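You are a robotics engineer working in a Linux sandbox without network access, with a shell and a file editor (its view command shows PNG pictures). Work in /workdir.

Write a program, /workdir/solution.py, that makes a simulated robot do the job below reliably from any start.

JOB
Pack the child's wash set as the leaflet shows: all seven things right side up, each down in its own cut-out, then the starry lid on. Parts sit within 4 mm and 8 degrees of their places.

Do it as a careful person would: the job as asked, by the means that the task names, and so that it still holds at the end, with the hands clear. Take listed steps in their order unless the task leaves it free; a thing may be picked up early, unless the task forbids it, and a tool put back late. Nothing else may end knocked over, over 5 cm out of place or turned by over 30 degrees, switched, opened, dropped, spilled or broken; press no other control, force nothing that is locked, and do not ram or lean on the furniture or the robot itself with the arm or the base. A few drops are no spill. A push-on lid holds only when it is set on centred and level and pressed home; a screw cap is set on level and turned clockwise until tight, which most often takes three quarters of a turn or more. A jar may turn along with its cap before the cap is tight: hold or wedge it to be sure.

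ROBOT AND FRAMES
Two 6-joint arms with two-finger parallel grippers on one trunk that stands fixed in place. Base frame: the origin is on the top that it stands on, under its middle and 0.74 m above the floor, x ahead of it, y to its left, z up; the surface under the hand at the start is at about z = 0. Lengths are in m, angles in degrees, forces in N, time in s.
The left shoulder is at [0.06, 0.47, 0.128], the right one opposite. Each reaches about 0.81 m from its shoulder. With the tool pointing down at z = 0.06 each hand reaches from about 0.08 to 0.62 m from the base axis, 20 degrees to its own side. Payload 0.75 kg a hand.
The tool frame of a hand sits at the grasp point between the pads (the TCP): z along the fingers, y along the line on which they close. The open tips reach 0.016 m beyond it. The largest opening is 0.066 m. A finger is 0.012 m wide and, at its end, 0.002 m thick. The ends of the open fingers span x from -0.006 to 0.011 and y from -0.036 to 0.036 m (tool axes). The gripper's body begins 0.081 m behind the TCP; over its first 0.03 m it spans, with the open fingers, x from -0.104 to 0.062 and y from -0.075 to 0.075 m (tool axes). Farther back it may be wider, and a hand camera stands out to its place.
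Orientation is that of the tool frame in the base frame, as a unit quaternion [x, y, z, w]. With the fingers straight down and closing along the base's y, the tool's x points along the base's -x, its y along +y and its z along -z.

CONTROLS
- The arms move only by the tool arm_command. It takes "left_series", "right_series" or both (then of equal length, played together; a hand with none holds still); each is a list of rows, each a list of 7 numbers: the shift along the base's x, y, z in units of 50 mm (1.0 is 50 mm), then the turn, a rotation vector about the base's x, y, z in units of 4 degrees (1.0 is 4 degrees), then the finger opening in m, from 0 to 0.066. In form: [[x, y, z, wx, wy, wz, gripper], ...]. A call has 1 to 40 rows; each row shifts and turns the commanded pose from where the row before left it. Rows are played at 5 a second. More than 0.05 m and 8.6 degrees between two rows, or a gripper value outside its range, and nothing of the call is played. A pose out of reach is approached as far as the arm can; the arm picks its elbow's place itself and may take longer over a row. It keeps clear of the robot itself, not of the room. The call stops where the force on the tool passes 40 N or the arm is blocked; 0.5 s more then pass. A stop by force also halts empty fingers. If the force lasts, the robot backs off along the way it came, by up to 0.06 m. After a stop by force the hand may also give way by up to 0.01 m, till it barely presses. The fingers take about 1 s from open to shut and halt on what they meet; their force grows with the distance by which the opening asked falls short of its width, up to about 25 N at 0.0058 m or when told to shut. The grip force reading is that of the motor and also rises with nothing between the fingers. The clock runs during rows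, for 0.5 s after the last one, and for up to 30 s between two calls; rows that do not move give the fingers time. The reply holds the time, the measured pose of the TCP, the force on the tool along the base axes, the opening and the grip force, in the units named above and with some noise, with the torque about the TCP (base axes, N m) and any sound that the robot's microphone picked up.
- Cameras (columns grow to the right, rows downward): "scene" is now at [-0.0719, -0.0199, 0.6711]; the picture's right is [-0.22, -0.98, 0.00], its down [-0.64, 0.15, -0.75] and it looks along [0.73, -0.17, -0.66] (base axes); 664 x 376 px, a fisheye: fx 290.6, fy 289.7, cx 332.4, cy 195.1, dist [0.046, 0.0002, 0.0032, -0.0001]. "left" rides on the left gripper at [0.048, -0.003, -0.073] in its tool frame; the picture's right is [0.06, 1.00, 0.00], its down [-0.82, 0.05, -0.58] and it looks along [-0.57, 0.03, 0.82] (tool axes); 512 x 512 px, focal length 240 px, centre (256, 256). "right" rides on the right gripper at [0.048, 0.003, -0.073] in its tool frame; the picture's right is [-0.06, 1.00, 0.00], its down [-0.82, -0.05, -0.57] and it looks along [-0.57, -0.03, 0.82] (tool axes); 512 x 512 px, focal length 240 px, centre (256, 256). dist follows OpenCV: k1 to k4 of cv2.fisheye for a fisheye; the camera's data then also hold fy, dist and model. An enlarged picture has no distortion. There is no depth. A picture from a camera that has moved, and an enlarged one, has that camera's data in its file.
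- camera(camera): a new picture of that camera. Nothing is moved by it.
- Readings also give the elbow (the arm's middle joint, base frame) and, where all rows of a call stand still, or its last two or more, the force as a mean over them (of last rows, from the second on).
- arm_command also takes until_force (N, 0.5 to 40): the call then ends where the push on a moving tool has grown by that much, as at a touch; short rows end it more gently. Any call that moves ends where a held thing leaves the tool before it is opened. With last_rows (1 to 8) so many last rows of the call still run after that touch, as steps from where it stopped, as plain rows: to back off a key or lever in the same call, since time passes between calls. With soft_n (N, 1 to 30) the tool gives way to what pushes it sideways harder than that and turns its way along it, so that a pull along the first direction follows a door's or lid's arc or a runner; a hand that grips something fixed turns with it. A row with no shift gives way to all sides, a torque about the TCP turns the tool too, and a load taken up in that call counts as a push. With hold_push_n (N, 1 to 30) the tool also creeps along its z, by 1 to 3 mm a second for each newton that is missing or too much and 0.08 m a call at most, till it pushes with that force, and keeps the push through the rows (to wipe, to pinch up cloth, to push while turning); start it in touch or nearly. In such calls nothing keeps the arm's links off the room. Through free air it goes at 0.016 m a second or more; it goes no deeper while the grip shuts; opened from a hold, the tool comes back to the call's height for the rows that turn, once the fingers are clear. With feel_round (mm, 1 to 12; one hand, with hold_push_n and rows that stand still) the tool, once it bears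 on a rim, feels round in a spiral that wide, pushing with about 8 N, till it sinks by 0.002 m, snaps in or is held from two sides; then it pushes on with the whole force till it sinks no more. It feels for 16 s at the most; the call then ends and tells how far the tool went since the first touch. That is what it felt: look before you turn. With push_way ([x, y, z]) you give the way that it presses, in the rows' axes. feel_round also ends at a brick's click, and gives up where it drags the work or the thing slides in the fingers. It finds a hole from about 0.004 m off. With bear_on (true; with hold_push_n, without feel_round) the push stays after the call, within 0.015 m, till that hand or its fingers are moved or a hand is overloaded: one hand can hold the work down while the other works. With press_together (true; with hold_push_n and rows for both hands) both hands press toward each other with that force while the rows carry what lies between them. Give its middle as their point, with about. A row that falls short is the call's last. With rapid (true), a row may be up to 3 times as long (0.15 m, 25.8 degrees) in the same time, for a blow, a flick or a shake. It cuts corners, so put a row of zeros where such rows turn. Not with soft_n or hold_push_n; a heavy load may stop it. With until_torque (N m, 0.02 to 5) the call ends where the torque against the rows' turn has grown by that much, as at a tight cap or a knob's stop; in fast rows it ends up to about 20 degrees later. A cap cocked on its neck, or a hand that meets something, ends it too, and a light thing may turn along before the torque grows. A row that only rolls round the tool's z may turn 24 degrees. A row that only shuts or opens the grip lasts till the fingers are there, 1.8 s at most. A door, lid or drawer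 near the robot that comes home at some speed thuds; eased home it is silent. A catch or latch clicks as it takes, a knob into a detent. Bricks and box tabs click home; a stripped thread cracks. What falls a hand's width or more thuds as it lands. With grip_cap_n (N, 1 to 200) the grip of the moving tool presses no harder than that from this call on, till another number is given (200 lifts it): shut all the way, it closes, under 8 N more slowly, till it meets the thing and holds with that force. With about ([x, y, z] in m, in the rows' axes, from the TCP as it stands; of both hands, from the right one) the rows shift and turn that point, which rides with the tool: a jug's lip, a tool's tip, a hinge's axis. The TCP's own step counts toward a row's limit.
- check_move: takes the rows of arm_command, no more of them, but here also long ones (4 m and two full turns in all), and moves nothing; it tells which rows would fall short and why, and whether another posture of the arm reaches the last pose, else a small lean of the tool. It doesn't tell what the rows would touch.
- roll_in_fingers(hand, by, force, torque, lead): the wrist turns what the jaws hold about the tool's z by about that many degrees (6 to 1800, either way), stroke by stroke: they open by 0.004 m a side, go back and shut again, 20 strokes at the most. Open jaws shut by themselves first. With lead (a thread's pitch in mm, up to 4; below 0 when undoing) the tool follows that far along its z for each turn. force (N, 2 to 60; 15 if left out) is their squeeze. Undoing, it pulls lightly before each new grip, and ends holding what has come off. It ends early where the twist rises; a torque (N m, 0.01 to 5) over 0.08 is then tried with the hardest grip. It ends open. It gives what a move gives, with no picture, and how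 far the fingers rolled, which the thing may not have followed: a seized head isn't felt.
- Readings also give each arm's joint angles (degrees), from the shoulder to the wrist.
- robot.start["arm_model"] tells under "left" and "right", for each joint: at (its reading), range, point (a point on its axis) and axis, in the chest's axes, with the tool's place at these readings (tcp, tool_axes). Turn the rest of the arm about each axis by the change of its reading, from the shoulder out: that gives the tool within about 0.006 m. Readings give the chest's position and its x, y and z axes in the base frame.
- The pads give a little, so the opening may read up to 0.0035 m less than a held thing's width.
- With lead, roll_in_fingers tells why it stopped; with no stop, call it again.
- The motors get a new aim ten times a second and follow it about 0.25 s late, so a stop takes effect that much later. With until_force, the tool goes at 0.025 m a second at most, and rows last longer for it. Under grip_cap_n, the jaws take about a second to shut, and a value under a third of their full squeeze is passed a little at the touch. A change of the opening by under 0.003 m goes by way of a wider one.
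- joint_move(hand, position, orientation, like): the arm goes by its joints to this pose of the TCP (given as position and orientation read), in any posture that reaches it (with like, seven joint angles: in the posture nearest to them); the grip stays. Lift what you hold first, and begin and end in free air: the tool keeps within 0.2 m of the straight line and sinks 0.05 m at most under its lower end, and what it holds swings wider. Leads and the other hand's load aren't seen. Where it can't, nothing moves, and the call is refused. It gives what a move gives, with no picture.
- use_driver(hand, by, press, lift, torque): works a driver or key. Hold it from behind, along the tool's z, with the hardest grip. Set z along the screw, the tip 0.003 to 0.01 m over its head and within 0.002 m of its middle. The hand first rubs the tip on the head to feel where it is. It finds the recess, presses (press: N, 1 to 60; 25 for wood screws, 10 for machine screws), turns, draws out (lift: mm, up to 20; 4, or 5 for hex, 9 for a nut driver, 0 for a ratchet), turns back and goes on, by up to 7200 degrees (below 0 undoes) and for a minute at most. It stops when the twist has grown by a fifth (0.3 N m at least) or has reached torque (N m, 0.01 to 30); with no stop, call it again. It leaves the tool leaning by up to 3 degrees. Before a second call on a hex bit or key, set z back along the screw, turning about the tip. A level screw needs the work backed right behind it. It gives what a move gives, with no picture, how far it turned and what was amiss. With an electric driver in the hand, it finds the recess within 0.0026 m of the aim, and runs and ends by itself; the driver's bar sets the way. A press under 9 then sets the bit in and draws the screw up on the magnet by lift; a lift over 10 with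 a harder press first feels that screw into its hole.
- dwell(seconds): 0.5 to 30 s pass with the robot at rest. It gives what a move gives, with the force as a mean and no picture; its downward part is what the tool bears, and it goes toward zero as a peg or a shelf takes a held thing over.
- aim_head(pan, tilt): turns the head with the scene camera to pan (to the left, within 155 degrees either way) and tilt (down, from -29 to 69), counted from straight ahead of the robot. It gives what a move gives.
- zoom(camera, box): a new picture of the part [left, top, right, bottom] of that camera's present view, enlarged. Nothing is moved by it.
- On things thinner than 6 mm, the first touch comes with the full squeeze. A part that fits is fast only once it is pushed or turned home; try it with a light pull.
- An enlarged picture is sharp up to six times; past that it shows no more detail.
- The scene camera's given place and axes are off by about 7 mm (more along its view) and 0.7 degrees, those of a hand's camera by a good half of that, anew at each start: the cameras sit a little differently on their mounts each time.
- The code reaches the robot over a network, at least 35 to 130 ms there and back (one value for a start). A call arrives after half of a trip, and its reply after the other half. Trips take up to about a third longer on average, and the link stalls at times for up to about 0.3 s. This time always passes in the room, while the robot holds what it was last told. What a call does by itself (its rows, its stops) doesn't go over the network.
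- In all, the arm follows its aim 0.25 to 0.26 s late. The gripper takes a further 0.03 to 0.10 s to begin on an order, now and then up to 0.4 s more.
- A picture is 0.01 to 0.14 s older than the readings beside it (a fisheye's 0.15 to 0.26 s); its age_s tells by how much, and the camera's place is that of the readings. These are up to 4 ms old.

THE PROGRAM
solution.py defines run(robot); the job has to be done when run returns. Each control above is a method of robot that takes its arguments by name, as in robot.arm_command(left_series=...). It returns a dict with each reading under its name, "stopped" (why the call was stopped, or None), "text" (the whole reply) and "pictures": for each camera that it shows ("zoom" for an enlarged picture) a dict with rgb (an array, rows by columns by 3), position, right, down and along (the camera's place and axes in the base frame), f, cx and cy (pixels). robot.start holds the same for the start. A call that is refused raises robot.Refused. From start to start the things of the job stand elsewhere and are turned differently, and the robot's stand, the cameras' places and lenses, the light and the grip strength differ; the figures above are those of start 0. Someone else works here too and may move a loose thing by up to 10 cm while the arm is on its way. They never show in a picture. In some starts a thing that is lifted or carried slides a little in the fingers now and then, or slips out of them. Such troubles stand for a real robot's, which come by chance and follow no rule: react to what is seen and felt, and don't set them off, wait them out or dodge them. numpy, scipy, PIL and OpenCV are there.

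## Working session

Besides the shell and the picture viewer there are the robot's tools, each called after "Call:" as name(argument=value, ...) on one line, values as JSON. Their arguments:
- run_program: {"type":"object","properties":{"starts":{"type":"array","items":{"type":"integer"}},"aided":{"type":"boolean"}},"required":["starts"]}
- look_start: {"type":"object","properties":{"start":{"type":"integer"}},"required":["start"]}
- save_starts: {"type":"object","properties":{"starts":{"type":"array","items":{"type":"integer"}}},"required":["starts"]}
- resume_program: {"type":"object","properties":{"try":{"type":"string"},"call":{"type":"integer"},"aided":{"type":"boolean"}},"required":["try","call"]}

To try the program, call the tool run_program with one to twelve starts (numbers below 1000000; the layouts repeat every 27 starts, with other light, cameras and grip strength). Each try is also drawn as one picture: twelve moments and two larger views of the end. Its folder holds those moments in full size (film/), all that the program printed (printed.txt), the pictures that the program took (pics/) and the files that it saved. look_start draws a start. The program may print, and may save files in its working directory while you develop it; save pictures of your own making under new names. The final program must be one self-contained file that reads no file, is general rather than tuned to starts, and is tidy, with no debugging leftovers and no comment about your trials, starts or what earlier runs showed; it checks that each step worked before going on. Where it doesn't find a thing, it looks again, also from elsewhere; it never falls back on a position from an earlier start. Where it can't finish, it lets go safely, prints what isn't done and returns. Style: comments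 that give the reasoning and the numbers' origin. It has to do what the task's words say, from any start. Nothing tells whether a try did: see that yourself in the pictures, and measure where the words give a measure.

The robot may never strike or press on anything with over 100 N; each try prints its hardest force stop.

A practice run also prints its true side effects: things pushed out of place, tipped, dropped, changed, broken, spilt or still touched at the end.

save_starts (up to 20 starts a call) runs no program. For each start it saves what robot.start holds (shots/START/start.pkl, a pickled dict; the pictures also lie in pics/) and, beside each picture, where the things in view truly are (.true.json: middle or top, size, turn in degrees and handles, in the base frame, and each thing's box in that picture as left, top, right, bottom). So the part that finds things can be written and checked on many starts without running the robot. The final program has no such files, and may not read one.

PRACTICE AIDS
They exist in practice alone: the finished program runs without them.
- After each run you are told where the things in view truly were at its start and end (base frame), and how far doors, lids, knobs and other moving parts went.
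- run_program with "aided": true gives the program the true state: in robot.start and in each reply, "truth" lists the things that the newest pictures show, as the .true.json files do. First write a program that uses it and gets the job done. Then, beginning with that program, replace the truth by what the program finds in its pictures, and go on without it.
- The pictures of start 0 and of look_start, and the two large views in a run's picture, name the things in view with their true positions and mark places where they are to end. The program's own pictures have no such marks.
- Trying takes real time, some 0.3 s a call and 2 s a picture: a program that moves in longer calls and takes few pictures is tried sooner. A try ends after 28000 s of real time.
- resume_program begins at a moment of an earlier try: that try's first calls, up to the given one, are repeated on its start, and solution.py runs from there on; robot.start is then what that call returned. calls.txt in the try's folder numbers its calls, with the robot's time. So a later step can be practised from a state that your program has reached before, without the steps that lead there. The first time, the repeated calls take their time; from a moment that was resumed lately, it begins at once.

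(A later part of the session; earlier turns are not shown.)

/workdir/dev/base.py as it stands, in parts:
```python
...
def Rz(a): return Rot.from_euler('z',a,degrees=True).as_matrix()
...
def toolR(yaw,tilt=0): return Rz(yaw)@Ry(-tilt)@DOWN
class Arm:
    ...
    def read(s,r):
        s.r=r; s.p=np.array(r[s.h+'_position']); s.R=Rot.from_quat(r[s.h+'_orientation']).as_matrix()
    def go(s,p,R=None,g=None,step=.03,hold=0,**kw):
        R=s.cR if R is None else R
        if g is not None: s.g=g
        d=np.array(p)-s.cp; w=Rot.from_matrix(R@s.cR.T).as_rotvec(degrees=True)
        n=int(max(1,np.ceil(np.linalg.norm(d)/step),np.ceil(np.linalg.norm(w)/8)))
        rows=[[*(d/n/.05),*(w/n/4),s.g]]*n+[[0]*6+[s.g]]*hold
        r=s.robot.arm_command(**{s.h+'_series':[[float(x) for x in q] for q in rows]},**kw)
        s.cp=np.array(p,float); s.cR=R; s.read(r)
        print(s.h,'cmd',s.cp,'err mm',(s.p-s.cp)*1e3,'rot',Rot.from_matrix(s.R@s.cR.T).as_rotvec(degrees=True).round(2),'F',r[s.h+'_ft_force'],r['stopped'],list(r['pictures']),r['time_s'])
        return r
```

View /workdir/tmp/a.png

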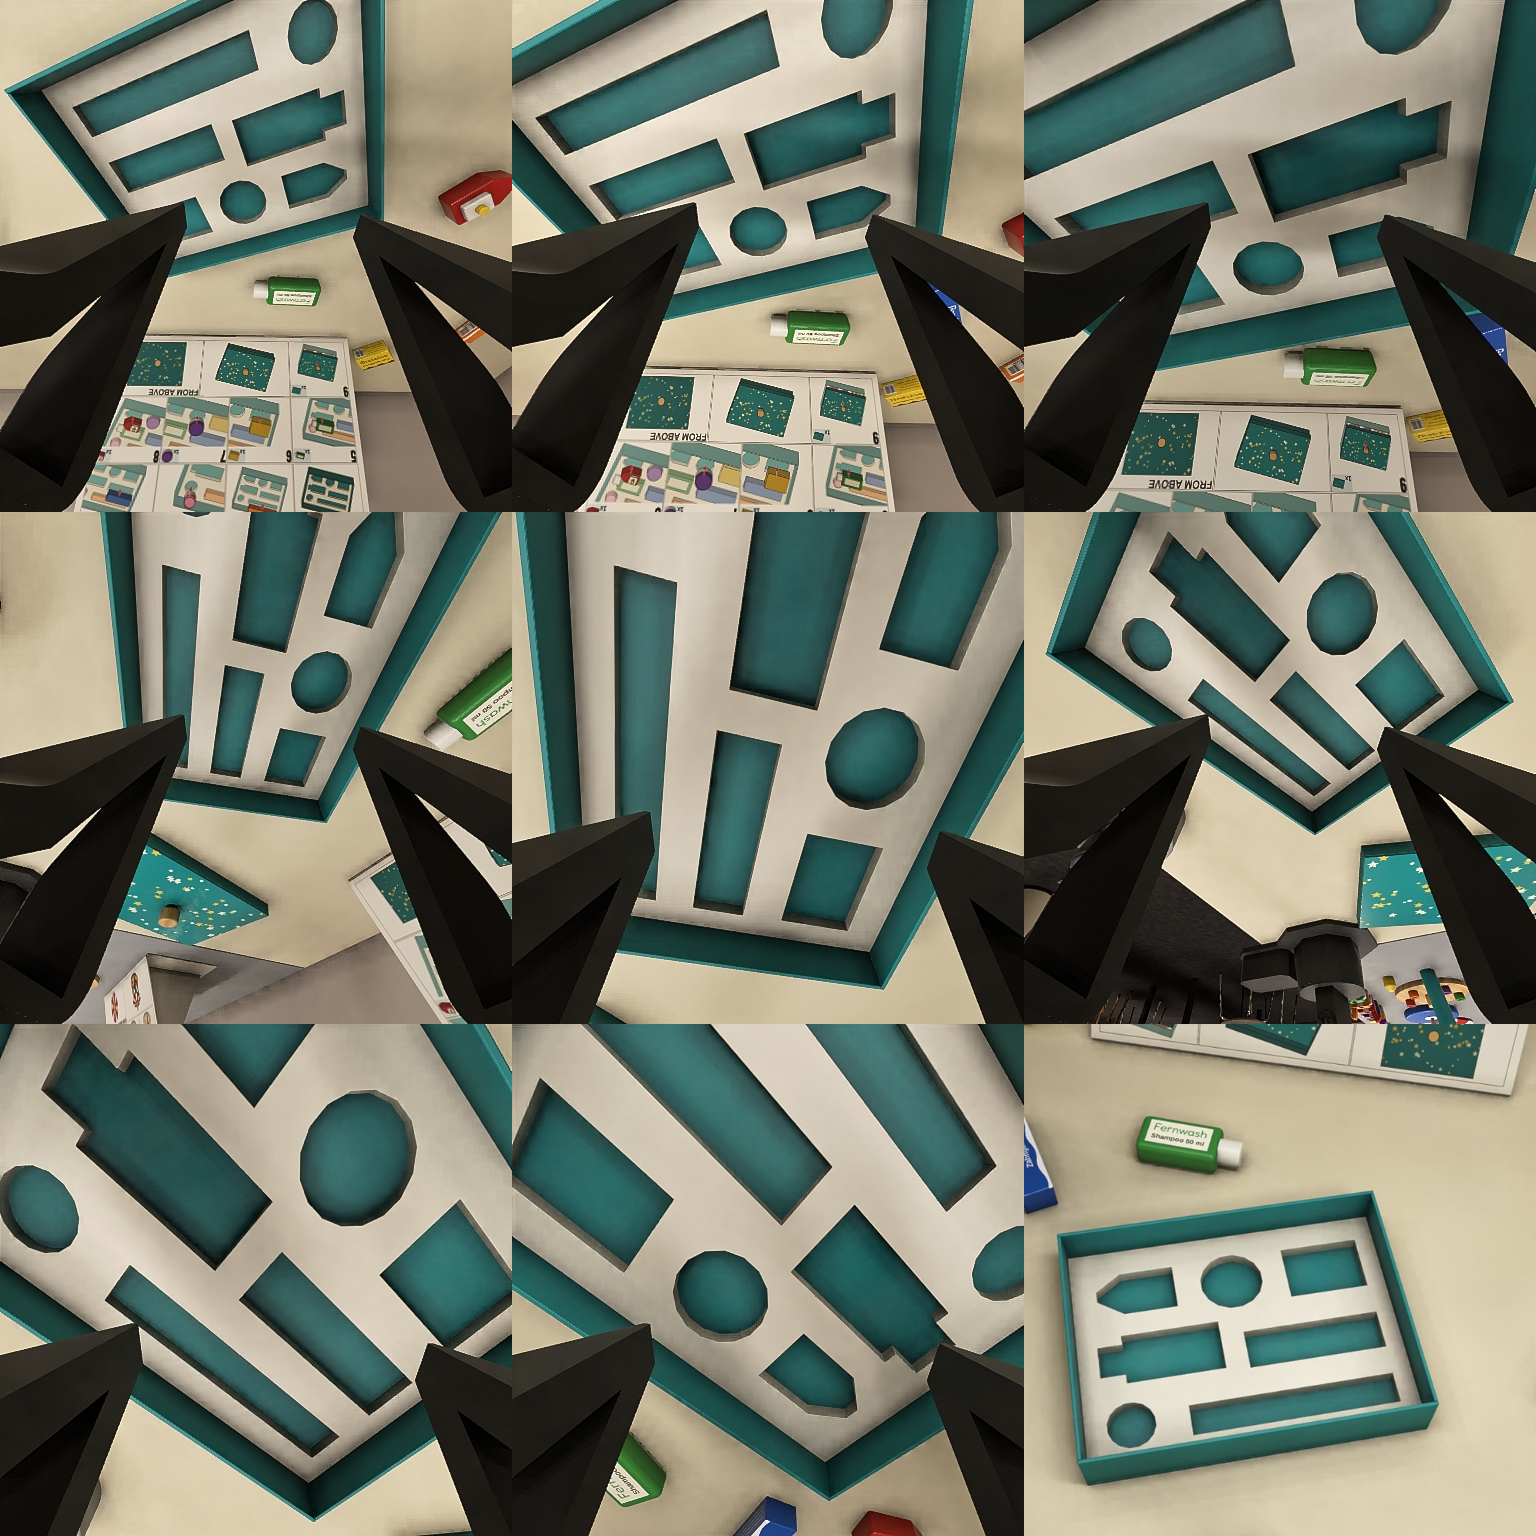

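```bash
cd /workdir; cat > tmp/rect.py <<'EOF'
import sys; sys.path.insert(0,'dev')
from base import *
log=pickle.load(open('runs/005_start24/log.pkl','rb'))
p=log[-1][1]['pictures']['zoom']
def proj(p,P):
    d=P-p['position']; z=d@p['along']
    return np.stack([p['cx']+p['f']*(d@p['right'])/z,p['cy']+p['f']*(d@p['down'])/z],-1)
xs=np.arange(-150,150,.25);ys=np.arange(115,-115,-.25)
X,Y=np.meshgrid(xs,ys)
P=np.stack([X,Y,0*X+12],-1)/1e3@Rz(110).T+[.238,.072,0]
uv=proj(p,P).astype(np.float32)
im=cv2.remap(p['rgb'][...,::-1],uv[...,0],uv[...,1],cv2.INTER_CUBIC)
for x in range(-140,150,20):
    cv2.line(im,((x+150)*4,0),((x+150)*4,2000),(0,0,255),1); cv2.putText(im,str(x),((x+150)*4,15),0,.5,(0,0,0))
for y in range(-100,110,20):
    cv2.line(im,(0,(115-y)*4),(2000,(115-y)*4),(0,0,255),1); cv2.putText(im,str(y),(0,(115-y)*4),0,.5,(0,0,0))
cv2.imwrite('tmp/a.png',im)
EOF
python3 tmp/rect.py
```

```text
(no output)
```

View /workdir/tmp/a.png

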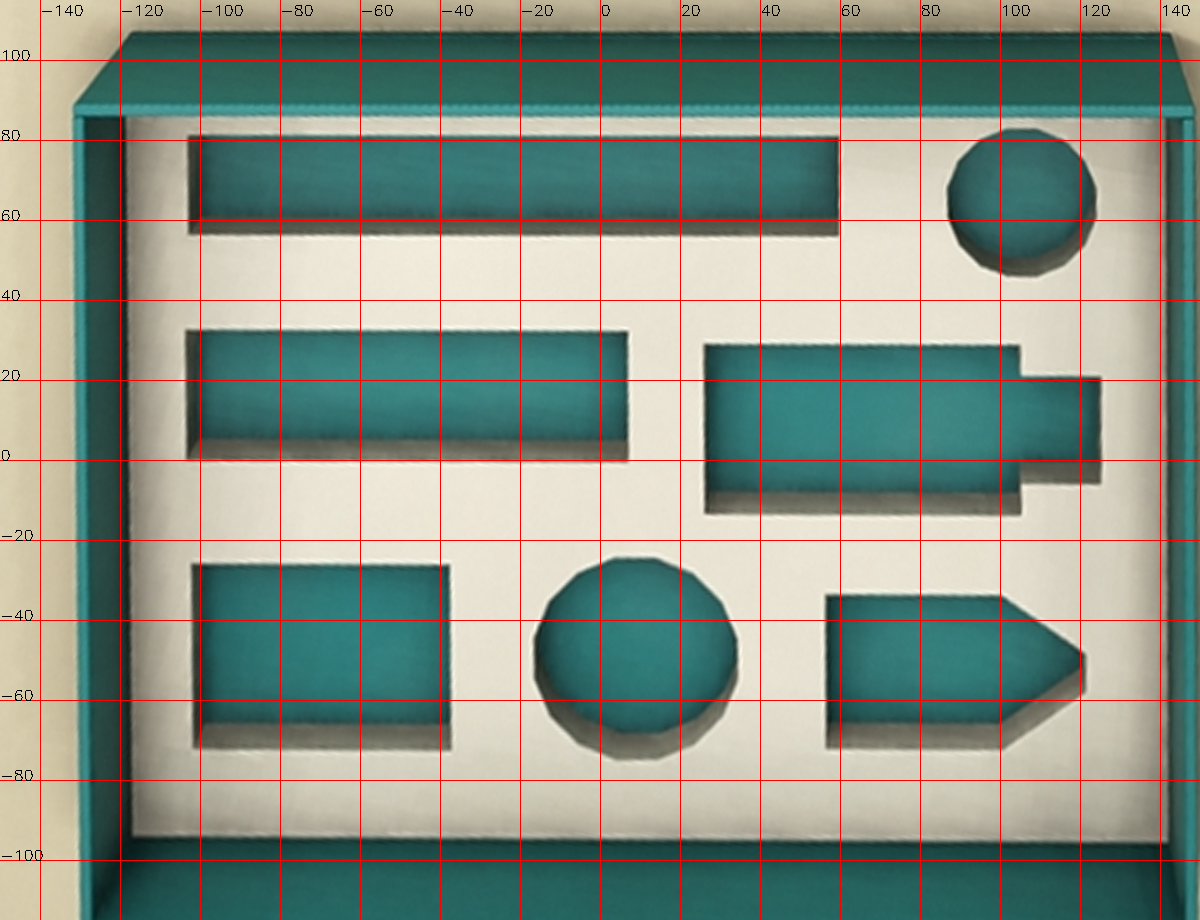

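```bash
cd /workdir; cat > dev/kin.py <<'EOF'
import numpy as np
from scipy.spatial.transform import Rotation as Rot
def rx(a): c,s=np.cos(a),np.sin(a); return np.array([[1,0,0],[0,c,-s],[0,s,c]])
def ry(a): c,s=np.cos(a),np.sin(a); return np.array([[c,0,s],[0,1,0],[-s,0,c]])
def rz(a): c,s=np.cos(a),np.sin(a); return np.array([[c,-s,0],[s,c,0],[0,0,1]])
LT=0.1998
def fk(h,q):
    m=-1 if h=='left' else 1
    q=np.radians(q); S=np.array([.06,-m*.47,.128])
    R=rz(m*q[0])@ry(q[1]); p=S+R@[.06,0,.3]
    R=R@ry(q[2]); p=p+R@[0,0,.3]
    R=R@rz(m*q[3])@ry(q[4])@rz(m*q[5]); return p+R@[0,0,LT],R
def ik(h,p,R,q0):
    q=np.array(q0,float)
    for it in range(20):
        def e(q):
            a,B=fk(h,q); return np.r_[a-p,Rot.from_matrix(B@R.T).as_rotvec()]
        e0=e(q); J=np.array([(e(q+1e-3*np.eye(6)[i])-e0)/1e-3 for i in range(6)]).T
        d=np.linalg.solve(J,-e0); q+=d
        if abs(d).max()<1e-5: break
    return q
def q6(r,h): a=r[h+'_joint angles']; return np.array([a[0],a[1],a[3],a[4],a[5],a[6]])
EOF
cat > tmp/boxfit.py <<'EOF'
import sys; sys.path.insert(0,'dev')
from base import *; from kin import *
from scipy.optimize import least_squares
from scipy.ndimage import map_coordinates
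log=pickle.load(open('runs/005_start24/log.pkl','rb'))
for c,r in log[:3]+log[33:36]:
    p,R=fk('left',q6(r,'left')); print((p-r['left_position'])*1e3,Rot.from_matrix(R@Rot.from_quat(r['left_orientation']).as_matrix().T).as_rotvec(degrees=True))
P0=dict(zt=12.,zb=2.5,wx=130.5,wy=98.,tb_x=-34.,tb_y=66.5,tb_l=162.5,tb_w=24.5,ba_x=93.,ba_y=62.5,ba_d=36.5,ge_x=-60.5,ge_y=14.5,ge_l=110.5,ge_w=32.5,
 sh_0=13.5,sh_1=92.5,sh_2=112.5,sh_y=6.,sh_w=42.5,sh_c=27.,so_x=-82.,so_y=-51.,so_l=64.5,so_w=46.5,cr_x=-3.5,cr_y=-51.5,cr_d=50.5,bo_0=44.,bo_1=87.5,bo_2=108.5,bo_y=-55.,bo_w=38.5,bo_t=9.5,bloom=0.)
names=list(P0)
def rect(x,y,l,w): return np.array([[x-l/2,y-w/2],[x+l/2,y-w/2],[x+l/2,y+w/2],[x-l/2,y+w/2]])
def ngon(x,y,d,n=16): a=(np.arange(n)+.5)*2*np.pi/n; return np.c_[x+d/2/np.cos(np.pi/n)*np.cos(a),y+d/2/np.cos(np.pi/n)*np.sin(a)]
def polys(P):
    g=type('o',(),P)
    return [rect(g.tb_x,g.tb_y,g.tb_l,g.tb_w),ngon(g.ba_x,g.ba_y,g.ba_d),rect(g.ge_x,g.ge_y,g.ge_l,g.ge_w),
     np.array([[g.sh_0,-g.sh_w/2],[g.sh_1,-g.sh_w/2],[g.sh_1,-g.sh_c/2],[g.sh_2,-g.sh_c/2],[g.sh_2,g.sh_c/2],[g.sh_1,g.sh_c/2],[g.sh_1,g.sh_w/2],[g.sh_0,g.sh_w/2]])+[0,g.sh_y],
     rect(g.so_x,g.so_y,g.so_l,g.so_w),ngon(g.cr_x,g.cr_y,g.cr_d),
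     np.array([[g.bo_0,-g.bo_w/2],[g.bo_1,-g.bo_w/2],[g.bo_2,-g.bo_t/2],[g.bo_2,g.bo_t/2],[g.bo_1,g.bo_w/2],[g.bo_0,g.bo_w/2]])+[0,g.bo_y]]
N0=[[max(1,int(np.linalg.norm(np.roll(q,-1,0)[i]-q[i])/4)) for i in range(len(q))] for q in polys(P0)]
def along(q,ns,z):
    A=[];T=[]
    for i,n in enumerate(ns):
        a,b=q[i],q[(i+1)%len(q)]; t=((np.arange(n)+.5)/n*.9+.05)[:,None]
        A.append(np.c_[a+(b-a)*t,np.full(n,z)]); T.append(np.tile(np.r_[(b-a)/np.linalg.norm(b-a),0],(n,1)))
    return np.vstack(A),np.vstack(T)
def model(P):
    out=[]
    for k,q in enumerate(polys(P)):
        out.append((*along(q,N0[k],P['zt']),'top',q)); out.append((*along(q,N0[k],P['zb']),'bot',q))
    out.append((*along(rect(0,0,2*P['wx'],2*P['wy']),[30]*4,P['zt']),'wall',None))
    out.append((*along(rect(0,0,2*P['wx'],2*P['wy']),[30]*4,48),'rimin',None))
    out.append((*along(rect(0,0,266,201),[30]*4,48),'rim',None))
    out.append((*along(rect(0,0,266,201),[30]*4,0),'foot',None))
    return out
def vis(M,C,P):
    V=[];S=[]
    for A,T,kind,q in M:
        nout=np.c_[T[:,1],-T[:,0]]; facing=((C[:2]-A[:,:2])*nout).sum(1)  # >0: camera outside of this edge
        def at(z): return A[:,:2]+(C[:2]-A[:,:2])*((z-A[:,2])/(C[2]-A[:,2]))[:,None]
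        inbox=(abs(at(48))<[P['wx']-2,P['wy']-2]).all(1)
        if kind=='top':
            v=inbox&(facing>0)&np.array([cv2.pointPolygonTest(q.astype('f4'),tuple(x),True)>.5 for x in at(P['zb'])]); s=1
            v|=inbox&(facing<-25); s=np.where(facing>0,1,0)
        elif kind=='bot': v=inbox&(facing<0)&np.array([cv2.pointPolygonTest(q.astype('f4'),tuple(x),True)>.5 for x in at(P['zt'])]); s=1
        elif kind=='wall': v=inbox; s=-1
        elif kind=='rimin': v=(facing>20)&(abs(at(P['zt']))<[P['wx']-2,P['wy']-2]).all(1); s=-1
        elif kind=='rim': v=facing<0; s=1
        else: v=facing>0; s=1
        V.append(v);S.append(s*np.ones(len(v)))
    return np.concatenate(V),np.concatenate(S)
def proj(p,x,A):
    X=A@Rot.from_rotvec(x[:3]).as_matrix().T+x[3:]
    return X[:,:2]/X[:,2:]*p['f']+[p['cx']-.5,p['cy']-.5],X[:,2]
def measure(p,x,P,K):
    M=model(P); A=np.vstack([m[0] for m in M]);T=np.vstack([m[1] for m in M])
    C=-Rot.from_rotvec(x[:3]).as_matrix().T@x[3:]
    v,S=vis(M,C,P); u,z=proj(p,x,A); u2,_=proj(p,x,A+.1*T); t=u2-u; t/=np.linalg.norm(t,axis=1)[:,None]
    n=np.c_[-t[:,1],t[:,0]]
    H,W=p['rgb'].shape[:2]; v&=(z>10)&(u>5).all(1)&(u<[W-5,H-5]).all(1)
    if K>3: v&=S!=0
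    idx=np.where(v)[0]; u,t,n,S=u[idx],t[idx],n[idx],S[idx]
    s=np.arange(-K-4,K+4.01,.5); im=p['rgb'].astype('f4')
    pr=0
    for o in(-1,0,1):
        g=(u[:,None]+s[None,:,None]*n[:,None]+o*t[:,None]).astype('f4'); pr=pr+cv2.remap(im,g[...,0],g[...,1],cv2.INTER_LINEAR,borderMode=cv2.BORDER_REPLICATE)/3
    teal=np.clip(((pr[...,1]-pr[...,0])/(pr[...,1]+pr[...,0]+20)-.08)/.15,0,1)
    cs=np.cumsum(teal,1); w=6; j=np.arange(8,len(s)-8)
    st=((cs[:,j-1]-cs[:,j-1-w])-(cs[:,j+w]-cs[:,j]))/w*S[:,None]
    b=j[np.argmax(st-.15*abs(s[j])/K,1)]; b[S==0]=len(s)//2; ii=np.arange(len(b))
    ok=(st[ii,b-8]>.6)|(S==0)
    d=pr[ii,b+4]-pr[ii,b-4]; ok&=(np.maximum(pr[ii,b+5],0).max(1)>55)|(S<0); ok&=(pr[ii,b-5].max(1)>55)|(S>0); ok&=np.linalg.norm(d,axis=1)>25
    gr=np.gradient((pr*d[:,None]).sum(2),axis=1); win=b[:,None]+np.arange(-4,5); gg=np.maximum(gr[ii[:,None],win],0); gg=np.maximum(gg-.4*gg.max(1)[:,None],0)
    off=(gg*s[win]).sum(1)/(gg.sum(1)+1e-9)
    return idx[ok],(u+off[:,None]*n)[ok],n[ok],S[ok]
def pose0(p):
    Rc=np.array([p['right'],p['down'],p['along']]); U,_,Vt=np.linalg.svd(Rc); Rc=U@Vt
    return np.r_[Rot.from_matrix(Rc@Rz(110)).as_rotvec(),Rc@(np.array([.238,.072,0])-p['position'])*1e3]
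def fit(p,x,P,Ks):
    A=np.vstack([m[0] for m in model(P)])
    for K in Ks:
        idx,m,n,S=measure(p,x,P,K)
        res=least_squares(lambda y:((proj(p,y,A[idx])[0]-m)*n).sum(1),x,loss='cauchy',f_scale=max(.5,K/4),x_scale=[.01]*3+[1]*3); x=res.x
    return x,len(idx),np.median(abs(res.fun))
if __name__=='__main__':
    pics=[list(r['pictures'].values())[0] for c,r in log]
    sel=[0,1,2,33,34,35,36,37,38,39,40,42]
    P=dict(P0); X={}
    for i in sel:
        X[i],n,e=fit(pics[i],pose0(pics[i]),P,[30,30,20,15,10,6,4,3]); print(i,n,e)
    for it in range(4):
        me={i:measure(pics[i],X[i],P,3+(it==0)*2) for i in sel}
        def f(y):
            Q=dict(zip(names,y)); A=np.vstack([m[0] for m in model(Q)])
            return np.concatenate([((proj(pics[i],y[len(names)+6*k:][:6],A[me[i][0]])[0]-me[i][1])*me[i][2]).sum(1)+Q['bloom']*me[i][3] for k,i in enumerate(sel)])
        res=least_squares(f,np.r_[[P[n] for n in names],np.concatenate([X[i] for i in sel])],loss='cauchy',f_scale=.5,x_scale='jac',max_nfev=15)
        P=dict(zip(names,res.x)); X={i:res.x[len(names)+6*k:][:6] for k,i in enumerate(sel)}
        print(np.median(abs(res.fun)),{k:round(float(v),2) for k,v in P.items()})
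    pickle.dump((P,X),open('tmp/boxP.pkl','wb'))
    x=X[2]
    for i in range(len(pics)-2):
        x,n,e=fit(pics[i],X[i] if i in X else x,P,[10,5,3,3]); p=pics[i]
        Rc=np.array([p['right'],p['down'],p['along']]); R=Rot.from_rotvec(x[:3]).as_matrix()
        Rt=Rz(110)@R.T; C=Rz(110)@(-R.T@x[3:])+[238,72,0]; r=log[i][1]
        tcp=C+Rt@Rc@(np.array(r['left_position'])-p['position'])*1e3
        print(i,n,round(e,2),'read',np.array(r['left_position'])*1e3,'true-read tcp',(tcp-np.array(r['left_position'])*1e3).round(1),'rot',Rot.from_matrix(Rt@Rc).as_rotvec(degrees=True).round(2),ik('left',r['left_position'],Rot.from_quat(r['left_orientation']).as_matrix(),q6(r,'left')).round(2))
EOF
time python3 tmp/boxfit.py
```

```text
Traceback (most recent call last):
  File "/workdir/tmp/boxfit.py", line 7, in <module>
    p,R=fk('left',q6(r,'left')); print((p-r['left_position'])*1e3,Rot.from_matrix(R@Rot.from_quat(r['left_orientation']).as_matrix().T).as_rotvec(degrees=True))
                  ~~^^^^^^^^^^
  File "/workdir/dev/kin.py", line 22, in q6
    def q6(r,h): a=r[h+'_joint angles']; return np.array([a[0],a[1],a[3],a[4],a[5],a[6]])
                   ~^^^^^^^^^^^^^^^^^^^
KeyError: 'left_joint angles'

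real	0m1.291s
user	0m0.991s
sys	0m0.291s
```

```bash
cd /workdir; python3 -c "
import pickle
log=pickle.load(open('runs/005_start24/log.pkl','rb'))
for i in (0,34): print(log[i][1].keys(), log[i][1]['text'], {k:v for k,v in list(log[i][1]['pictures'].values())[0].items() if k!='rgb'})
"; head -20 runs/005_start24/calls.txt
```

```text
dict_keys(['stopped', 'text', 'taken', 'truth', 'pictures']) taken {'position': array([0.1708, 0.1003, 0.2697]), 'right': array([-0.0563,  0.9983,  0.0168]), 'down': array([0.8169, 0.0364, 0.5757]), 'along': array([ 0.5741,  0.0461, -0.8175]), 'f': 239.9, 'cx': 256.0, 'cy': 256.0, 'age_s': 0.025}
dict_keys(['stopped', 'text', '1.64 times; it has an f, cx and cy of its own', 'truth', 'pictures']) 1.64 times; it has an f, cx and cy of its own {'position': array([0.2087, 0.1117, 0.2293]), 'right': array([ 0.8335,  0.5525, -0.0037]), 'down': array([ 0.4589, -0.6886,  0.5614]), 'along': array([ 0.3076, -0.4696, -0.8276]), 'f': 393.6, 'cx': 256.0, 'cy': 387.3, 'age_s': 0.023}
1 0.8 s arm_command
2 1.6 s arm_command
3 2.3 s arm_command
4 4.7 s arm_command
5 4.8 s camera
6 5.9 s arm_command
7 6.0 s camera
8 7.0 s arm_command
9 7.0 s camera
10 7.8 s arm_command
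11 7.8 s camera
12 8.6 s arm_command
13 8.7 s camera
14 9.4 s arm_command
15 9.5 s camera
16 10.3 s arm_command
17 10.3 s camera
18 11.1 s arm_command
19 11.1 s camera
20 11.9 s arm_command
```

```bash
cd /workdir; python3 - <<'EOF'
import sys; sys.path.insert(0,'dev')
from base import *; from kin import *
for i in range(0,27,4):
    d=pickle.load(open(f'shots/{i}/start.pkl','rb'))
    for h in('left','right'):
        m=d['arm_model'][h]; p=d['pictures'][h]
        R=np.array(m['tool_axes']).T; t=np.array(m['tcp'])+d['chest position']
        Rc=np.array([p['right'],p['down'],p['along']]).T
        a,B=fk(h,np.delete(m['at'],2))
        print(i,h[0],(R.T@(p['position']-d[h+'_position'])*1e3).round(1),(R.T@Rc).T.ravel().round(3),p['f'],((a-d[h+'_position'])*1e3).round(1),Rot.from_matrix(B@R.T).as_rotvec(degrees=True).round(2))
    print(d['pictures']['scene']['f'],d['pictures']['scene']['cx'],d['pictures']['scene']['dist'],d['chest position'])
EOF
```

```text
0 l [ 47.4  -2.6 -72.5] [ 0.059  0.998 -0.    -0.816  0.048 -0.576 -0.575  0.034  0.817] 239.9 [ 0.3 -0.2 -0.4] [ 0.    0.04 -0.05]
0 r [ 47.5   3.4 -74.3] [-0.06   0.998 -0.001 -0.816 -0.05  -0.576 -0.575 -0.034  0.817] 239.9 [ 0.2  0.4 -0.2] [-0.    0.05  0.05]
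290.6 332.4 [ 0.046   0.0002  0.0032 -0.0001] [-0.0001, 0.0, 0.1279]
4 l [ 47.7  -2.3 -72.6] [ 0.06   0.998 -0.    -0.817  0.049 -0.575 -0.574  0.035  0.818] 239.9 [ 0.  -0.4 -0.1] [ 0.    0.05 -0.05]
4 r [ 47.5   3.1 -73.9] [-0.06   0.998 -0.    -0.817 -0.049 -0.575 -0.574 -0.034  0.818] 239.9 [ 0.3  0.3 -0.4] [0.   0.04 0.04]
290.6 332.4 [ 0.046   0.0002  0.0032 -0.0001] [0.0001, -0.0001, 0.1281]
8 l [ 48.1  -3.5 -72.4] [ 0.061  0.998 -0.001 -0.816  0.049 -0.576 -0.575  0.035  0.817] 239.9 [ 0.3 -0.2 -0.2] [ 0.    0.05 -0.04]
8 r [ 48.3   2.4 -74.2] [-0.059  0.998 -0.001 -0.816 -0.049 -0.576 -0.575 -0.034  0.817] 239.9 [-0.2  0.4 -0.5] [0.   0.05 0.05]
290.6 332.4 [ 0.046   0.0002  0.0032 -0.0001] [-0.0001, 0.0002, 0.1281]
12 l [ 48.4  -2.6 -72.5] [ 0.059  0.998  0.002 -0.817  0.049 -0.575 -0.574  0.033  0.818] 239.9 [ 0.2 -0.2 -0.3] [-0.    0.05 -0.04]
12 r [ 48.2   2.9 -74.3] [-0.06   0.998  0.002 -0.817 -0.048 -0.575 -0.574 -0.036  0.818] 239.9 [ 0.2  0.4 -0.3] [-0.01  0.05  0.04]
290.6 332.4 [ 0.046   0.0002  0.0032 -0.0001] [-0.0002, -0.0001, 0.128]
16 l [ 47.4  -3.4 -72.6] [ 0.059  0.998 -0.001 -0.816  0.048 -0.576 -0.575  0.035  0.818] 239.9 [ 0.3 -0.3  0. ] [ 0.    0.05 -0.04]
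16 r [ 47.2   2.5 -74.1] [-0.06   0.998 -0.    -0.816 -0.049 -0.575 -0.574 -0.034  0.818] 239.9 [ 0.3  0.3 -0.3] [0.01 0.04 0.04]
290.6 332.4 [ 0.046   0.0002  0.0032 -0.0001] [-0.0002, 0.0, 0.128]
20 l [ 47.4  -3.4 -72.5] [ 0.06   0.998  0.    -0.817  0.049 -0.575 -0.574  0.034  0.818] 239.9 [ 0.2 -0.3 -0.4] [ 0.    0.05 -0.05]
20 r [ 47.5   2.3 -73.9] [-0.06   0.998  0.    -0.817 -0.049 -0.575 -0.574 -0.034  0.818] 239.9 [ 0.1  0.4 -0.4] [0.   0.04 0.05]
290.6 332.4 [ 0.046   0.0002  0.0032 -0.0001] [-0.0001, -0.0, 0.1279]
24 l [ 48.2  -3.1 -72.7] [ 0.06   0.998 -0.002 -0.817  0.048 -0.575 -0.574  0.036  0.818] 239.9 [ 0.2 -0.1 -0.1] [ 0.    0.05 -0.04]
24 r [ 48.    2.6 -74. ] [-0.06   0.998 -0.001 -0.817 -0.049 -0.574 -0.573 -0.033  0.819] 239.9 [ 0.4  0.1 -0.2] [0.   0.05 0.04]
290.6 332.4 [ 0.046   0.0002  0.0032 -0.0001] [-0.0001, -0.0001, 0.128]
```

```bash
cd /workdir; python3 - <<'EOF'
s=open('tmp/boxfit.py').read()
a=s.index("for c,r in log[:3]"); b=s.index("P0=dict")
s=s[:a]+'''d=pickle.load(open('shots/24/start.pkl','rb')); m=d['arm_model']['left']; p=d['pictures']['left']
R0=fk('left',np.delete(m['at'],2))[1]; MP=R0.T@(p['position']-d['left_position']); MR=R0.T@np.array([p['right'],p['down'],p['along']]).T
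def toolof(p):
    U,_,Vt=np.linalg.svd(np.array([p['right'],p['down'],p['along']]).T@MR.T); R=U@Vt; return p['position']-R@MP,R
'''+s[b:]
a=s.index("        tcp=C+")
s=s[:a]+'''        tp,tR=toolof(p); tcp=C+Rt@Rc@(tp-p['position'])*1e3
        print(i,n,round(e,2),'read',(tp*1e3).round(1),'true-read tcp',(tcp-tp*1e3).round(1),'rot',Rot.from_matrix(Rt@Rc).as_rotvec(degrees=True).round(2),ik('left',tp,tR,[66,10,100,0,70,66]).round(2))
'''
open('tmp/boxfit.py','w').write(s)
EOF
time python3 tmp/boxfit.py
```

```text
0 556 0.49373729433308305
1 471 0.40839843415569954
2 305 0.33625666141375143
33 438 0.5572299644400427
34 346 0.615329936103913
35 387 0.5956863610320635
36 285 0.5060611945173327
37 505 0.4144126885463236
38 406 0.31845834886129354
39 373 0.5155755501226897
40 341 0.6388424971968426
42 730 0.5048344188673367
0.08898657254872515 {'zt': 15.13, 'zb': 4.55, 'wx': 129.97, 'wy': 97.52, 'tb_x': -30.89, 'tb_y': 67.12, 'tb_l': 159.68, 'tb_w': 25.4, 'ba_x': 94.13, 'ba_y': 63.12, 'ba_d': 37.39, 'ge_x': -60.0, 'ge_y': 14.04, 'ge_l': 111.2, 'ge_w': 33.48, 'sh_0': 13.71, 'sh_1': 93.82, 'sh_2': 113.84, 'sh_y': 5.99, 'sh_w': 43.26, 'sh_c': 27.33, 'so_x': -82.22, 'so_y': -52.08, 'so_l': 65.59, 'so_w': 47.35, 'cr_x': -3.04, 'cr_y': -52.06, 'cr_d': 51.4, 'bo_0': 44.4, 'bo_1': 88.67, 'bo_2': 109.99, 'bo_y': -55.09, 'bo_w': 39.38, 'bo_t': 9.72, 'bloom': -0.11}
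0.0792573518738222 {'zt': 15.15, 'zb': 4.84, 'wx': 130.1, 'wy': 97.61, 'tb_x': -31.13, 'tb_y': 67.12, 'tb_l': 159.56, 'tb_w': 25.16, 'ba_x': 94.12, 'ba_y': 63.1, 'ba_d': 37.18, 'ge_x': -60.03, 'ge_y': 14.08, 'ge_l': 111.12, 'ge_w': 33.27, 'sh_0': 14.3, 'sh_1': 93.69, 'sh_2': 113.7, 'sh_y': 5.99, 'sh_w': 43.07, 'sh_c': 27.09, 'so_x': -82.13, 'so_y': -52.02, 'so_l': 65.15, 'so_w': 47.14, 'cr_x': -3.03, 'cr_y': -52.03, 'cr_d': 51.2, 'bo_0': 44.49, 'bo_1': 88.61, 'bo_2': 109.71, 'bo_y': -55.04, 'bo_w': 39.13, 'bo_t': 9.65, 'bloom': -0.01}
0.07960943187280978 {'zt': 15.15, 'zb': 4.85, 'wx': 130.09, 'wy': 97.6, 'tb_x': -31.22, 'tb_y': 67.11, 'tb_l': 159.72, 'tb_w': 25.17, 'ba_x': 94.12, 'ba_y': 63.1, 'ba_d': 37.19, 'ge_x': -60.03, 'ge_y': 14.08, 'ge_l': 111.13, 'ge_w': 33.28, 'sh_0': 14.29, 'sh_1': 93.69, 'sh_2': 113.7, 'sh_y': 5.99, 'sh_w': 43.07, 'sh_c': 27.09, 'so_x': -82.13, 'so_y': -52.01, 'so_l': 65.16, 'so_w': 47.14, 'cr_x': -3.02, 'cr_y': -52.02, 'cr_d': 51.19, 'bo_0': 44.49, 'bo_1': 88.62, 'bo_2': 109.7, 'bo_y': -55.03, 'bo_w': 39.13, 'bo_t': 9.65, 'bloom': -0.02}
0.07935729693212713 {'zt': 15.15, 'zb': 4.85, 'wx': 130.09, 'wy': 97.6, 'tb_x': -31.39, 'tb_y': 67.11, 'tb_l': 160.05, 'tb_w': 25.17, 'ba_x': 94.12, 'ba_y': 63.1, 'ba_d': 37.19, 'ge_x': -60.03, 'ge_y': 14.08, 'ge_l': 111.13, 'ge_w': 33.28, 'sh_0': 14.28, 'sh_1': 93.69, 'sh_2': 113.7, 'sh_y': 5.99, 'sh_w': 43.06, 'sh_c': 27.09, 'so_x': -82.13, 'so_y': -52.01, 'so_l': 65.16, 'so_w': 47.14, 'cr_x': -3.02, 'cr_y': -52.02, 'cr_d': 51.19, 'bo_0': 44.49, 'bo_1': 88.62, 'bo_2': 109.7, 'bo_y': -55.03, 'bo_w': 39.13, 'bo_t': 9.64, 'bloom': -0.02}
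0 555 0.09 read [219.1 104.3 197. ] true-read tcp [ 4.1 -7.5 -5.3] rot [-0.22 -2.26 -1.06] [66.64  8.21 85.53 -0.31 87.06 66.43]
1 493 0.08 read [220.  101.8 132. ] true-read tcp [ 4.  -7.6 -5. ] rot [-0.23 -2.17 -1.47] [66.65 10.15 95.51 -0.3  74.16 66.59]
2 343 0.09 read [220.  101.7  82.3] true-read tcp [ 3.6 -7.5 -5.1] rot [-0.26 -2.03 -1.77] [ 66.65  13.36 101.04  -0.3   65.4   66.57]
3 360 0.09 read [220.1 101.8  81.9] true-read tcp [ 3.5 -7.7 -5.4] rot [-0.27 -2.02 -1.77] [ 66.65  13.37 101.11  -0.3   65.3   66.57]
4 343 0.09 read [220.1 101.7  81.6] true-read tcp [ 3.4 -7.5 -5.4] rot [-0.26 -2.01 -1.76] [ 66.64  13.43 101.09  -0.31  65.3   66.56]
5 354 0.09 read [219.8 102.1  80.9] true-read tcp [ 3.7 -7.5 -5.4] rot [-0.26 -2.01 -1.77] [ 66.67  13.49 101.14  -0.31  65.35  66.59]
6 340 0.09 read [219.9 102.2  79.5] true-read tcp [ 3.5 -7.4 -5.5] rot [-0.28 -2.01 -1.77] [ 66.64  13.74 101.07  -0.32  65.4   66.58]
7 333 0.09 read [220.3 102.3  78.9] true-read tcp [ 3.5 -7.4 -5.5] rot [-0.29 -2.   -1.78] [ 66.59  13.83 101.05  -0.32  65.41  66.57]
8 351 0.1 read [220.4 102.3  78.9] true-read tcp [ 3.5 -7.3 -5.5] rot [-0.29 -2.   -1.77] [ 66.58  13.85 101.03  -0.32  65.43  66.56]
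9 354 0.09 read [220.1 102.6  78.8] true-read tcp [ 3.8 -7.6 -5.5] rot [-0.27 -2.   -1.78] [ 66.6   13.78 101.15  -0.33  65.36  66.58]
10 360 0.09 read [220.1 102.7  78.7] true-read tcp [ 3.9 -7.6 -5.4] rot [-0.27 -1.99 -1.77] [ 66.59  13.77 101.18  -0.33  65.34  66.58]
11 353 0.09 read [220.1 102.7  78.7] true-read tcp [ 3.8 -7.7 -5.5] rot [-0.27 -1.99 -1.77] [ 66.6   13.77 101.18  -0.33  65.35  66.6 ]
12 350 0.09 read [220.4 102.4  78.6] true-read tcp [ 3.5 -7.4 -5.4] rot [-0.28 -1.99 -1.78] [ 66.57  13.85 101.09  -0.33  65.36  66.71]
13 357 0.09 read [220.3 102.6  78.4] true-read tcp [ 3.5 -7.5 -5.5] rot [-0.26 -1.99 -1.78] [ 66.58  13.83 101.18  -0.34  65.28  66.71]
14 349 0.09 read [219.8 103.7  77.1] true-read tcp [ 3.5 -7.6 -5.2] rot [-0.26 -1.98 -1.79] [ 66.58  13.83 101.44  -0.33  65.21  66.72]
15 345 0.09 read [219.4 104.6  76.3] true-read tcp [ 3.6 -7.5 -5.5] rot [-0.29 -2.   -1.79] [ 66.59  13.81 101.64  -0.33  65.15  66.71]
16 335 0.1 read [218.8 105.5  75.5] true-read tcp [ 3.7 -7.5 -5.6] rot [-0.29 -2.   -1.8 ] [ 66.61  13.77 101.86  -0.33  65.12  66.73]
17 333 0.1 read [218.3 106.2  74.4] true-read tcp [ 3.8 -7.3 -5.4] rot [-0.27 -2.01 -1.81] [ 66.62  13.78 102.09  -0.31  64.98  66.73]
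18 348 0.1 read [218.3 106.3  74.4] true-read tcp [ 3.8 -7.4 -5.4] rot [-0.27 -2.01 -1.81] [ 66.62  13.77 102.11  -0.31  64.97  66.73]
19 342 0.09 read [218.2 106.7  74.5] true-read tcp [ 3.8 -7.3 -5.5] rot [-0.28 -2.   -1.81] [ 66.62  13.76 102.11  -0.31  65.09  66.73]
20 345 0.11 read [218.1 106.7  74.6] true-read tcp [ 3.9 -7.3 -5.5] rot [-0.28 -2.   -1.8 ] [ 66.63  13.74 102.11  -0.31  65.09  66.74]
21 342 0.1 read [218.1 106.5  74.7] true-read tcp [ 3.8 -7.3 -5.5] rot [-0.28 -2.01 -1.8 ] [ 66.64  13.74 102.09  -0.31  65.09  66.74]
22 349 0.09 read [218.5 105.9  75.5] true-read tcp [ 3.7 -7.3 -5.5] rot [-0.28 -1.98 -1.81] [ 66.64  13.75 101.89  -0.35  65.19  66.78]
23 336 0.1 read [218.4 105.9  75.8] true-read tcp [ 3.6 -7.3 -5.6] rot [-0.28 -1.98 -1.82] [ 66.64  13.75 101.83  -0.35  65.31  66.77]
24 340 0.09 read [218.2 106.6  75.8] true-read tcp [ 3.6 -7.5 -5.4] rot [-0.27 -2.01 -1.8 ] [ 66.63  13.74 101.87  -0.34  65.45  66.73]
25 346 0.09 read [218.5 105.7  77.2] true-read tcp [ 3.6 -7.3 -5.5] rot [-0.28 -2.   -1.79] [ 66.65  13.75 101.55  -0.34  65.73  66.74]
26 335 0.09 read [218.2 106.   77.5] true-read tcp [ 3.8 -7.3 -5.3] rot [-0.28 -2.01 -1.8 ] [ 66.67  13.75 101.48  -0.34  65.95  66.76]
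27 352 0.09 read [218.2 106.1  77.7] true-read tcp [ 3.7 -7.3 -5.3] rot [-0.27 -2.   -1.8 ] [ 66.67  13.75 101.44  -0.34  66.02  66.76]
28 349 0.1 read [218.2 105.9  77.9] true-read tcp [ 3.7 -7.3 -5.4] rot [-0.28 -2.01 -1.8 ] [ 66.67  13.74 101.41  -0.34  66.04  66.76]
29 346 0.09 read [218.3 105.6  78.2] true-read tcp [ 3.8 -7.4 -5.5] rot [-0.28 -2.   -1.78] [ 66.69  13.7  101.41  -0.36  65.95  66.78]
30 350 0.09 read [218.6 105.   78.2] true-read tcp [ 3.6 -7.4 -5.4] rot [-0.27 -1.99 -1.79] [ 66.67  13.73 101.36  -0.36  65.83  66.76]
31 323 0.09 read [218.8 104.2  78.4] true-read tcp [ 3.7 -7.5 -5.5] rot [-0.27 -2.   -1.77] [ 66.69  13.71 101.35  -0.35  65.62  66.75]
32 324 0.1 read [219.1 103.6  78.4] true-read tcp [ 3.6 -7.5 -5.5] rot [-0.26 -2.01 -1.79] [ 66.68  13.71 101.34  -0.35  65.45  66.77]
33 455 0.11 read [234.5  72.3 155.8] true-read tcp [-2.6 -6.6 -5.4] rot [-0.15 -1.87 -1.22] [66.09 16.08 82.37  0.48 82.47  6.12]
34 388 0.09 read [234.6  72.3 155.8] true-read tcp [-2.6 -7.  -5.6] rot [-0.06 -1.86 -1.19] [66.08 16.09 82.36  0.48 82.47  6.09]
35 416 0.12 read [234.6  72.2 155.7] true-read tcp [-5.1 -0.8 -5.4] rot [ 0.19 -1.69 -1.17] [ 65.92  16.62  81.61   0.83  83.43 -53.96]
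36 324 0.08 read [234.6  72.2 155.7] true-read tcp [-5.2 -0.9 -5.4] rot [ 0.24 -1.74 -1.2 ] [ 65.92  16.62  81.61   0.83  83.44 -53.98]
37 519 0.07 read [239.1  74.5 156.4] true-read tcp [ 7.9 -2.4 -5.1] rot [ 0.05 -2.35 -1.22] [ 66.06  16.38  81.83  -0.94  83.22 126.26]
38 436 0.05 read [239.1  74.5 156.4] true-read tcp [ 7.9 -2.2 -5.2] rot [ 0.04 -2.39 -1.25] [ 66.07  16.39  81.81  -0.95  83.23 126.31]
39 405 0.1 read [236.7  74.3 157.3] true-read tcp [ 6.1  2.8 -5.4] rot [ 0.31 -2.39 -1.29] [ 66.17  16.88  80.93  -0.5   84.59 175.15]
40 384 0.11 read [236.7  74.3 157.3] true-read tcp [ 5.9  2.8 -5.4] rot [ 0.33 -2.43 -1.22] [ 66.17  16.88  80.93  -0.51  84.59 175.17]
real	0m50.800s
user	0m57.494s
sys	0m0.312s
```

```bash
cd /workdir; cat dev/base.py dev/kin.py - > solution.py <<'EOF'
def run(robot):
    log=[]
    for h,p0,R0 in (('left',[.33,.05,.12],toolR(0)),('left',[.3,.35,.12],toolR(-30)),('right',[.42,-.05,.12],toolR(20,20))):
        if h=='right': A.go([.3,.35,.25])
        if h=='right' or not log:
            A=Arm(robot,h); m=robot.start['arm_model'][h]; A.cp,A.cR=fk(h,np.delete(m['at'],2)); q=np.delete(m['at'],2)
        A.go(p0,R0); q=ik(h,A.cp,A.cR,q6(A.r,h))
        def goq(qc,tag,hold=0):
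            p,R=fk(h,qc); r=A.go(p,R,hold=hold); log.append((tag,h,qc.copy(),r))
        goq(q,'s')
        qc=q.copy()
        for st,n in ((-.25,8),(.25,14),(-.25,6)):
            for i in range(n): qc=qc+st; goq(qc,'sweep')
        for i in range(3): goq(qc,'hold',10)
        for st in (-2,2,-1,-1,1,1,-4,4): qc=qc+st; goq(qc,'jump')
        for i in range(3): goq(qc,'hold',10)
        # dither that dies away
        for k in range(3):
            qc=qc+[.3,-.3,.3][k]
            rows=[]; pp,RR=A.cp,A.cR
            for a in (1.2,-1.,.8,-.6,.45,-.3,.15,0):
                p,R=fk(h,qc+a); rows.append([*map(float,(p-pp)/.05),*map(float,Rot.from_matrix(R@RR.T).as_rotvec(degrees=True)/4),.066]); pp,RR=p,R
            r=robot.arm_command(**{h+'_series':rows}); A.cp,A.cR=pp,RR; A.read(r); log.append(('dither',h,qc.copy(),r))
    pickle.dump(log,open('log.pkl','wb'))
EOF
sed -i 's/^        print(s.h/        0 and print(s.h/' solution.py
```

```text
(no output)
```

Call:
run_program(starts=[24])

```text
start 24: the program ran to its end; ended at 170 s after 142 calls; force stops 0; side effects: none; picture: runs/006_start24/film.png
truly, at the start (base frame, m): wash set box middle [0.238, 0.072, 0.024], turned 110.0 degrees; toothbrush carton middle [0.459, 0.503, 0.011], turned -16.0 degrees; balm tin middle [0.377, 0.378, 0.011], turned -21.0 degrees; tooth gel carton middle [0.386, 0.298, 0.013], turned 34.0 degrees; travel shampoo middle [0.426, 0.151, 0.013], turned -92.0 degrees; honey soap carton middle [0.597, 0.34, 0.012], turned 126.0 degrees; cream tin middle [0.255, 0.452, 0.012], turned 95.0 degrees; bath boat middle [0.269, 0.346, 0.02], turned 134.0 degrees; starry lid middle [0.32, -0.334, 0.024], turned -19.0 degrees; centre column middle [0.23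, -0.745, 0.052], turned -90.0 degrees; carousel leaflet middle [0.459, -0.835, 0.133], turned -90.0 degrees
truly, at the end (base frame, m): wash set box middle [0.238, 0.072, 0.024], turned 110.0 degrees; toothbrush carton middle [0.459, 0.503, 0.011], turned -16.0 degrees; balm tin middle [0.377, 0.378, 0.011], turned -21.0 degrees; tooth gel carton middle [0.386, 0.298, 0.013], turned 34.0 degrees; travel shampoo middle [0.426, 0.151, 0.013], turned -92.0 degrees; honey soap carton middle [0.597, 0.34, 0.012], turned 126.0 degrees; cream tin middle [0.255, 0.452, 0.012], turned 95.0 degrees; bath boat middle [0.269, 0.346, 0.02], turned 134.0 degrees; starry lid middle [0.32, -0.334, 0.024], turned -19.0 degrees; wash set leaflet middle [0.649, 0.07, 0.133], turned -90.0 degrees
```

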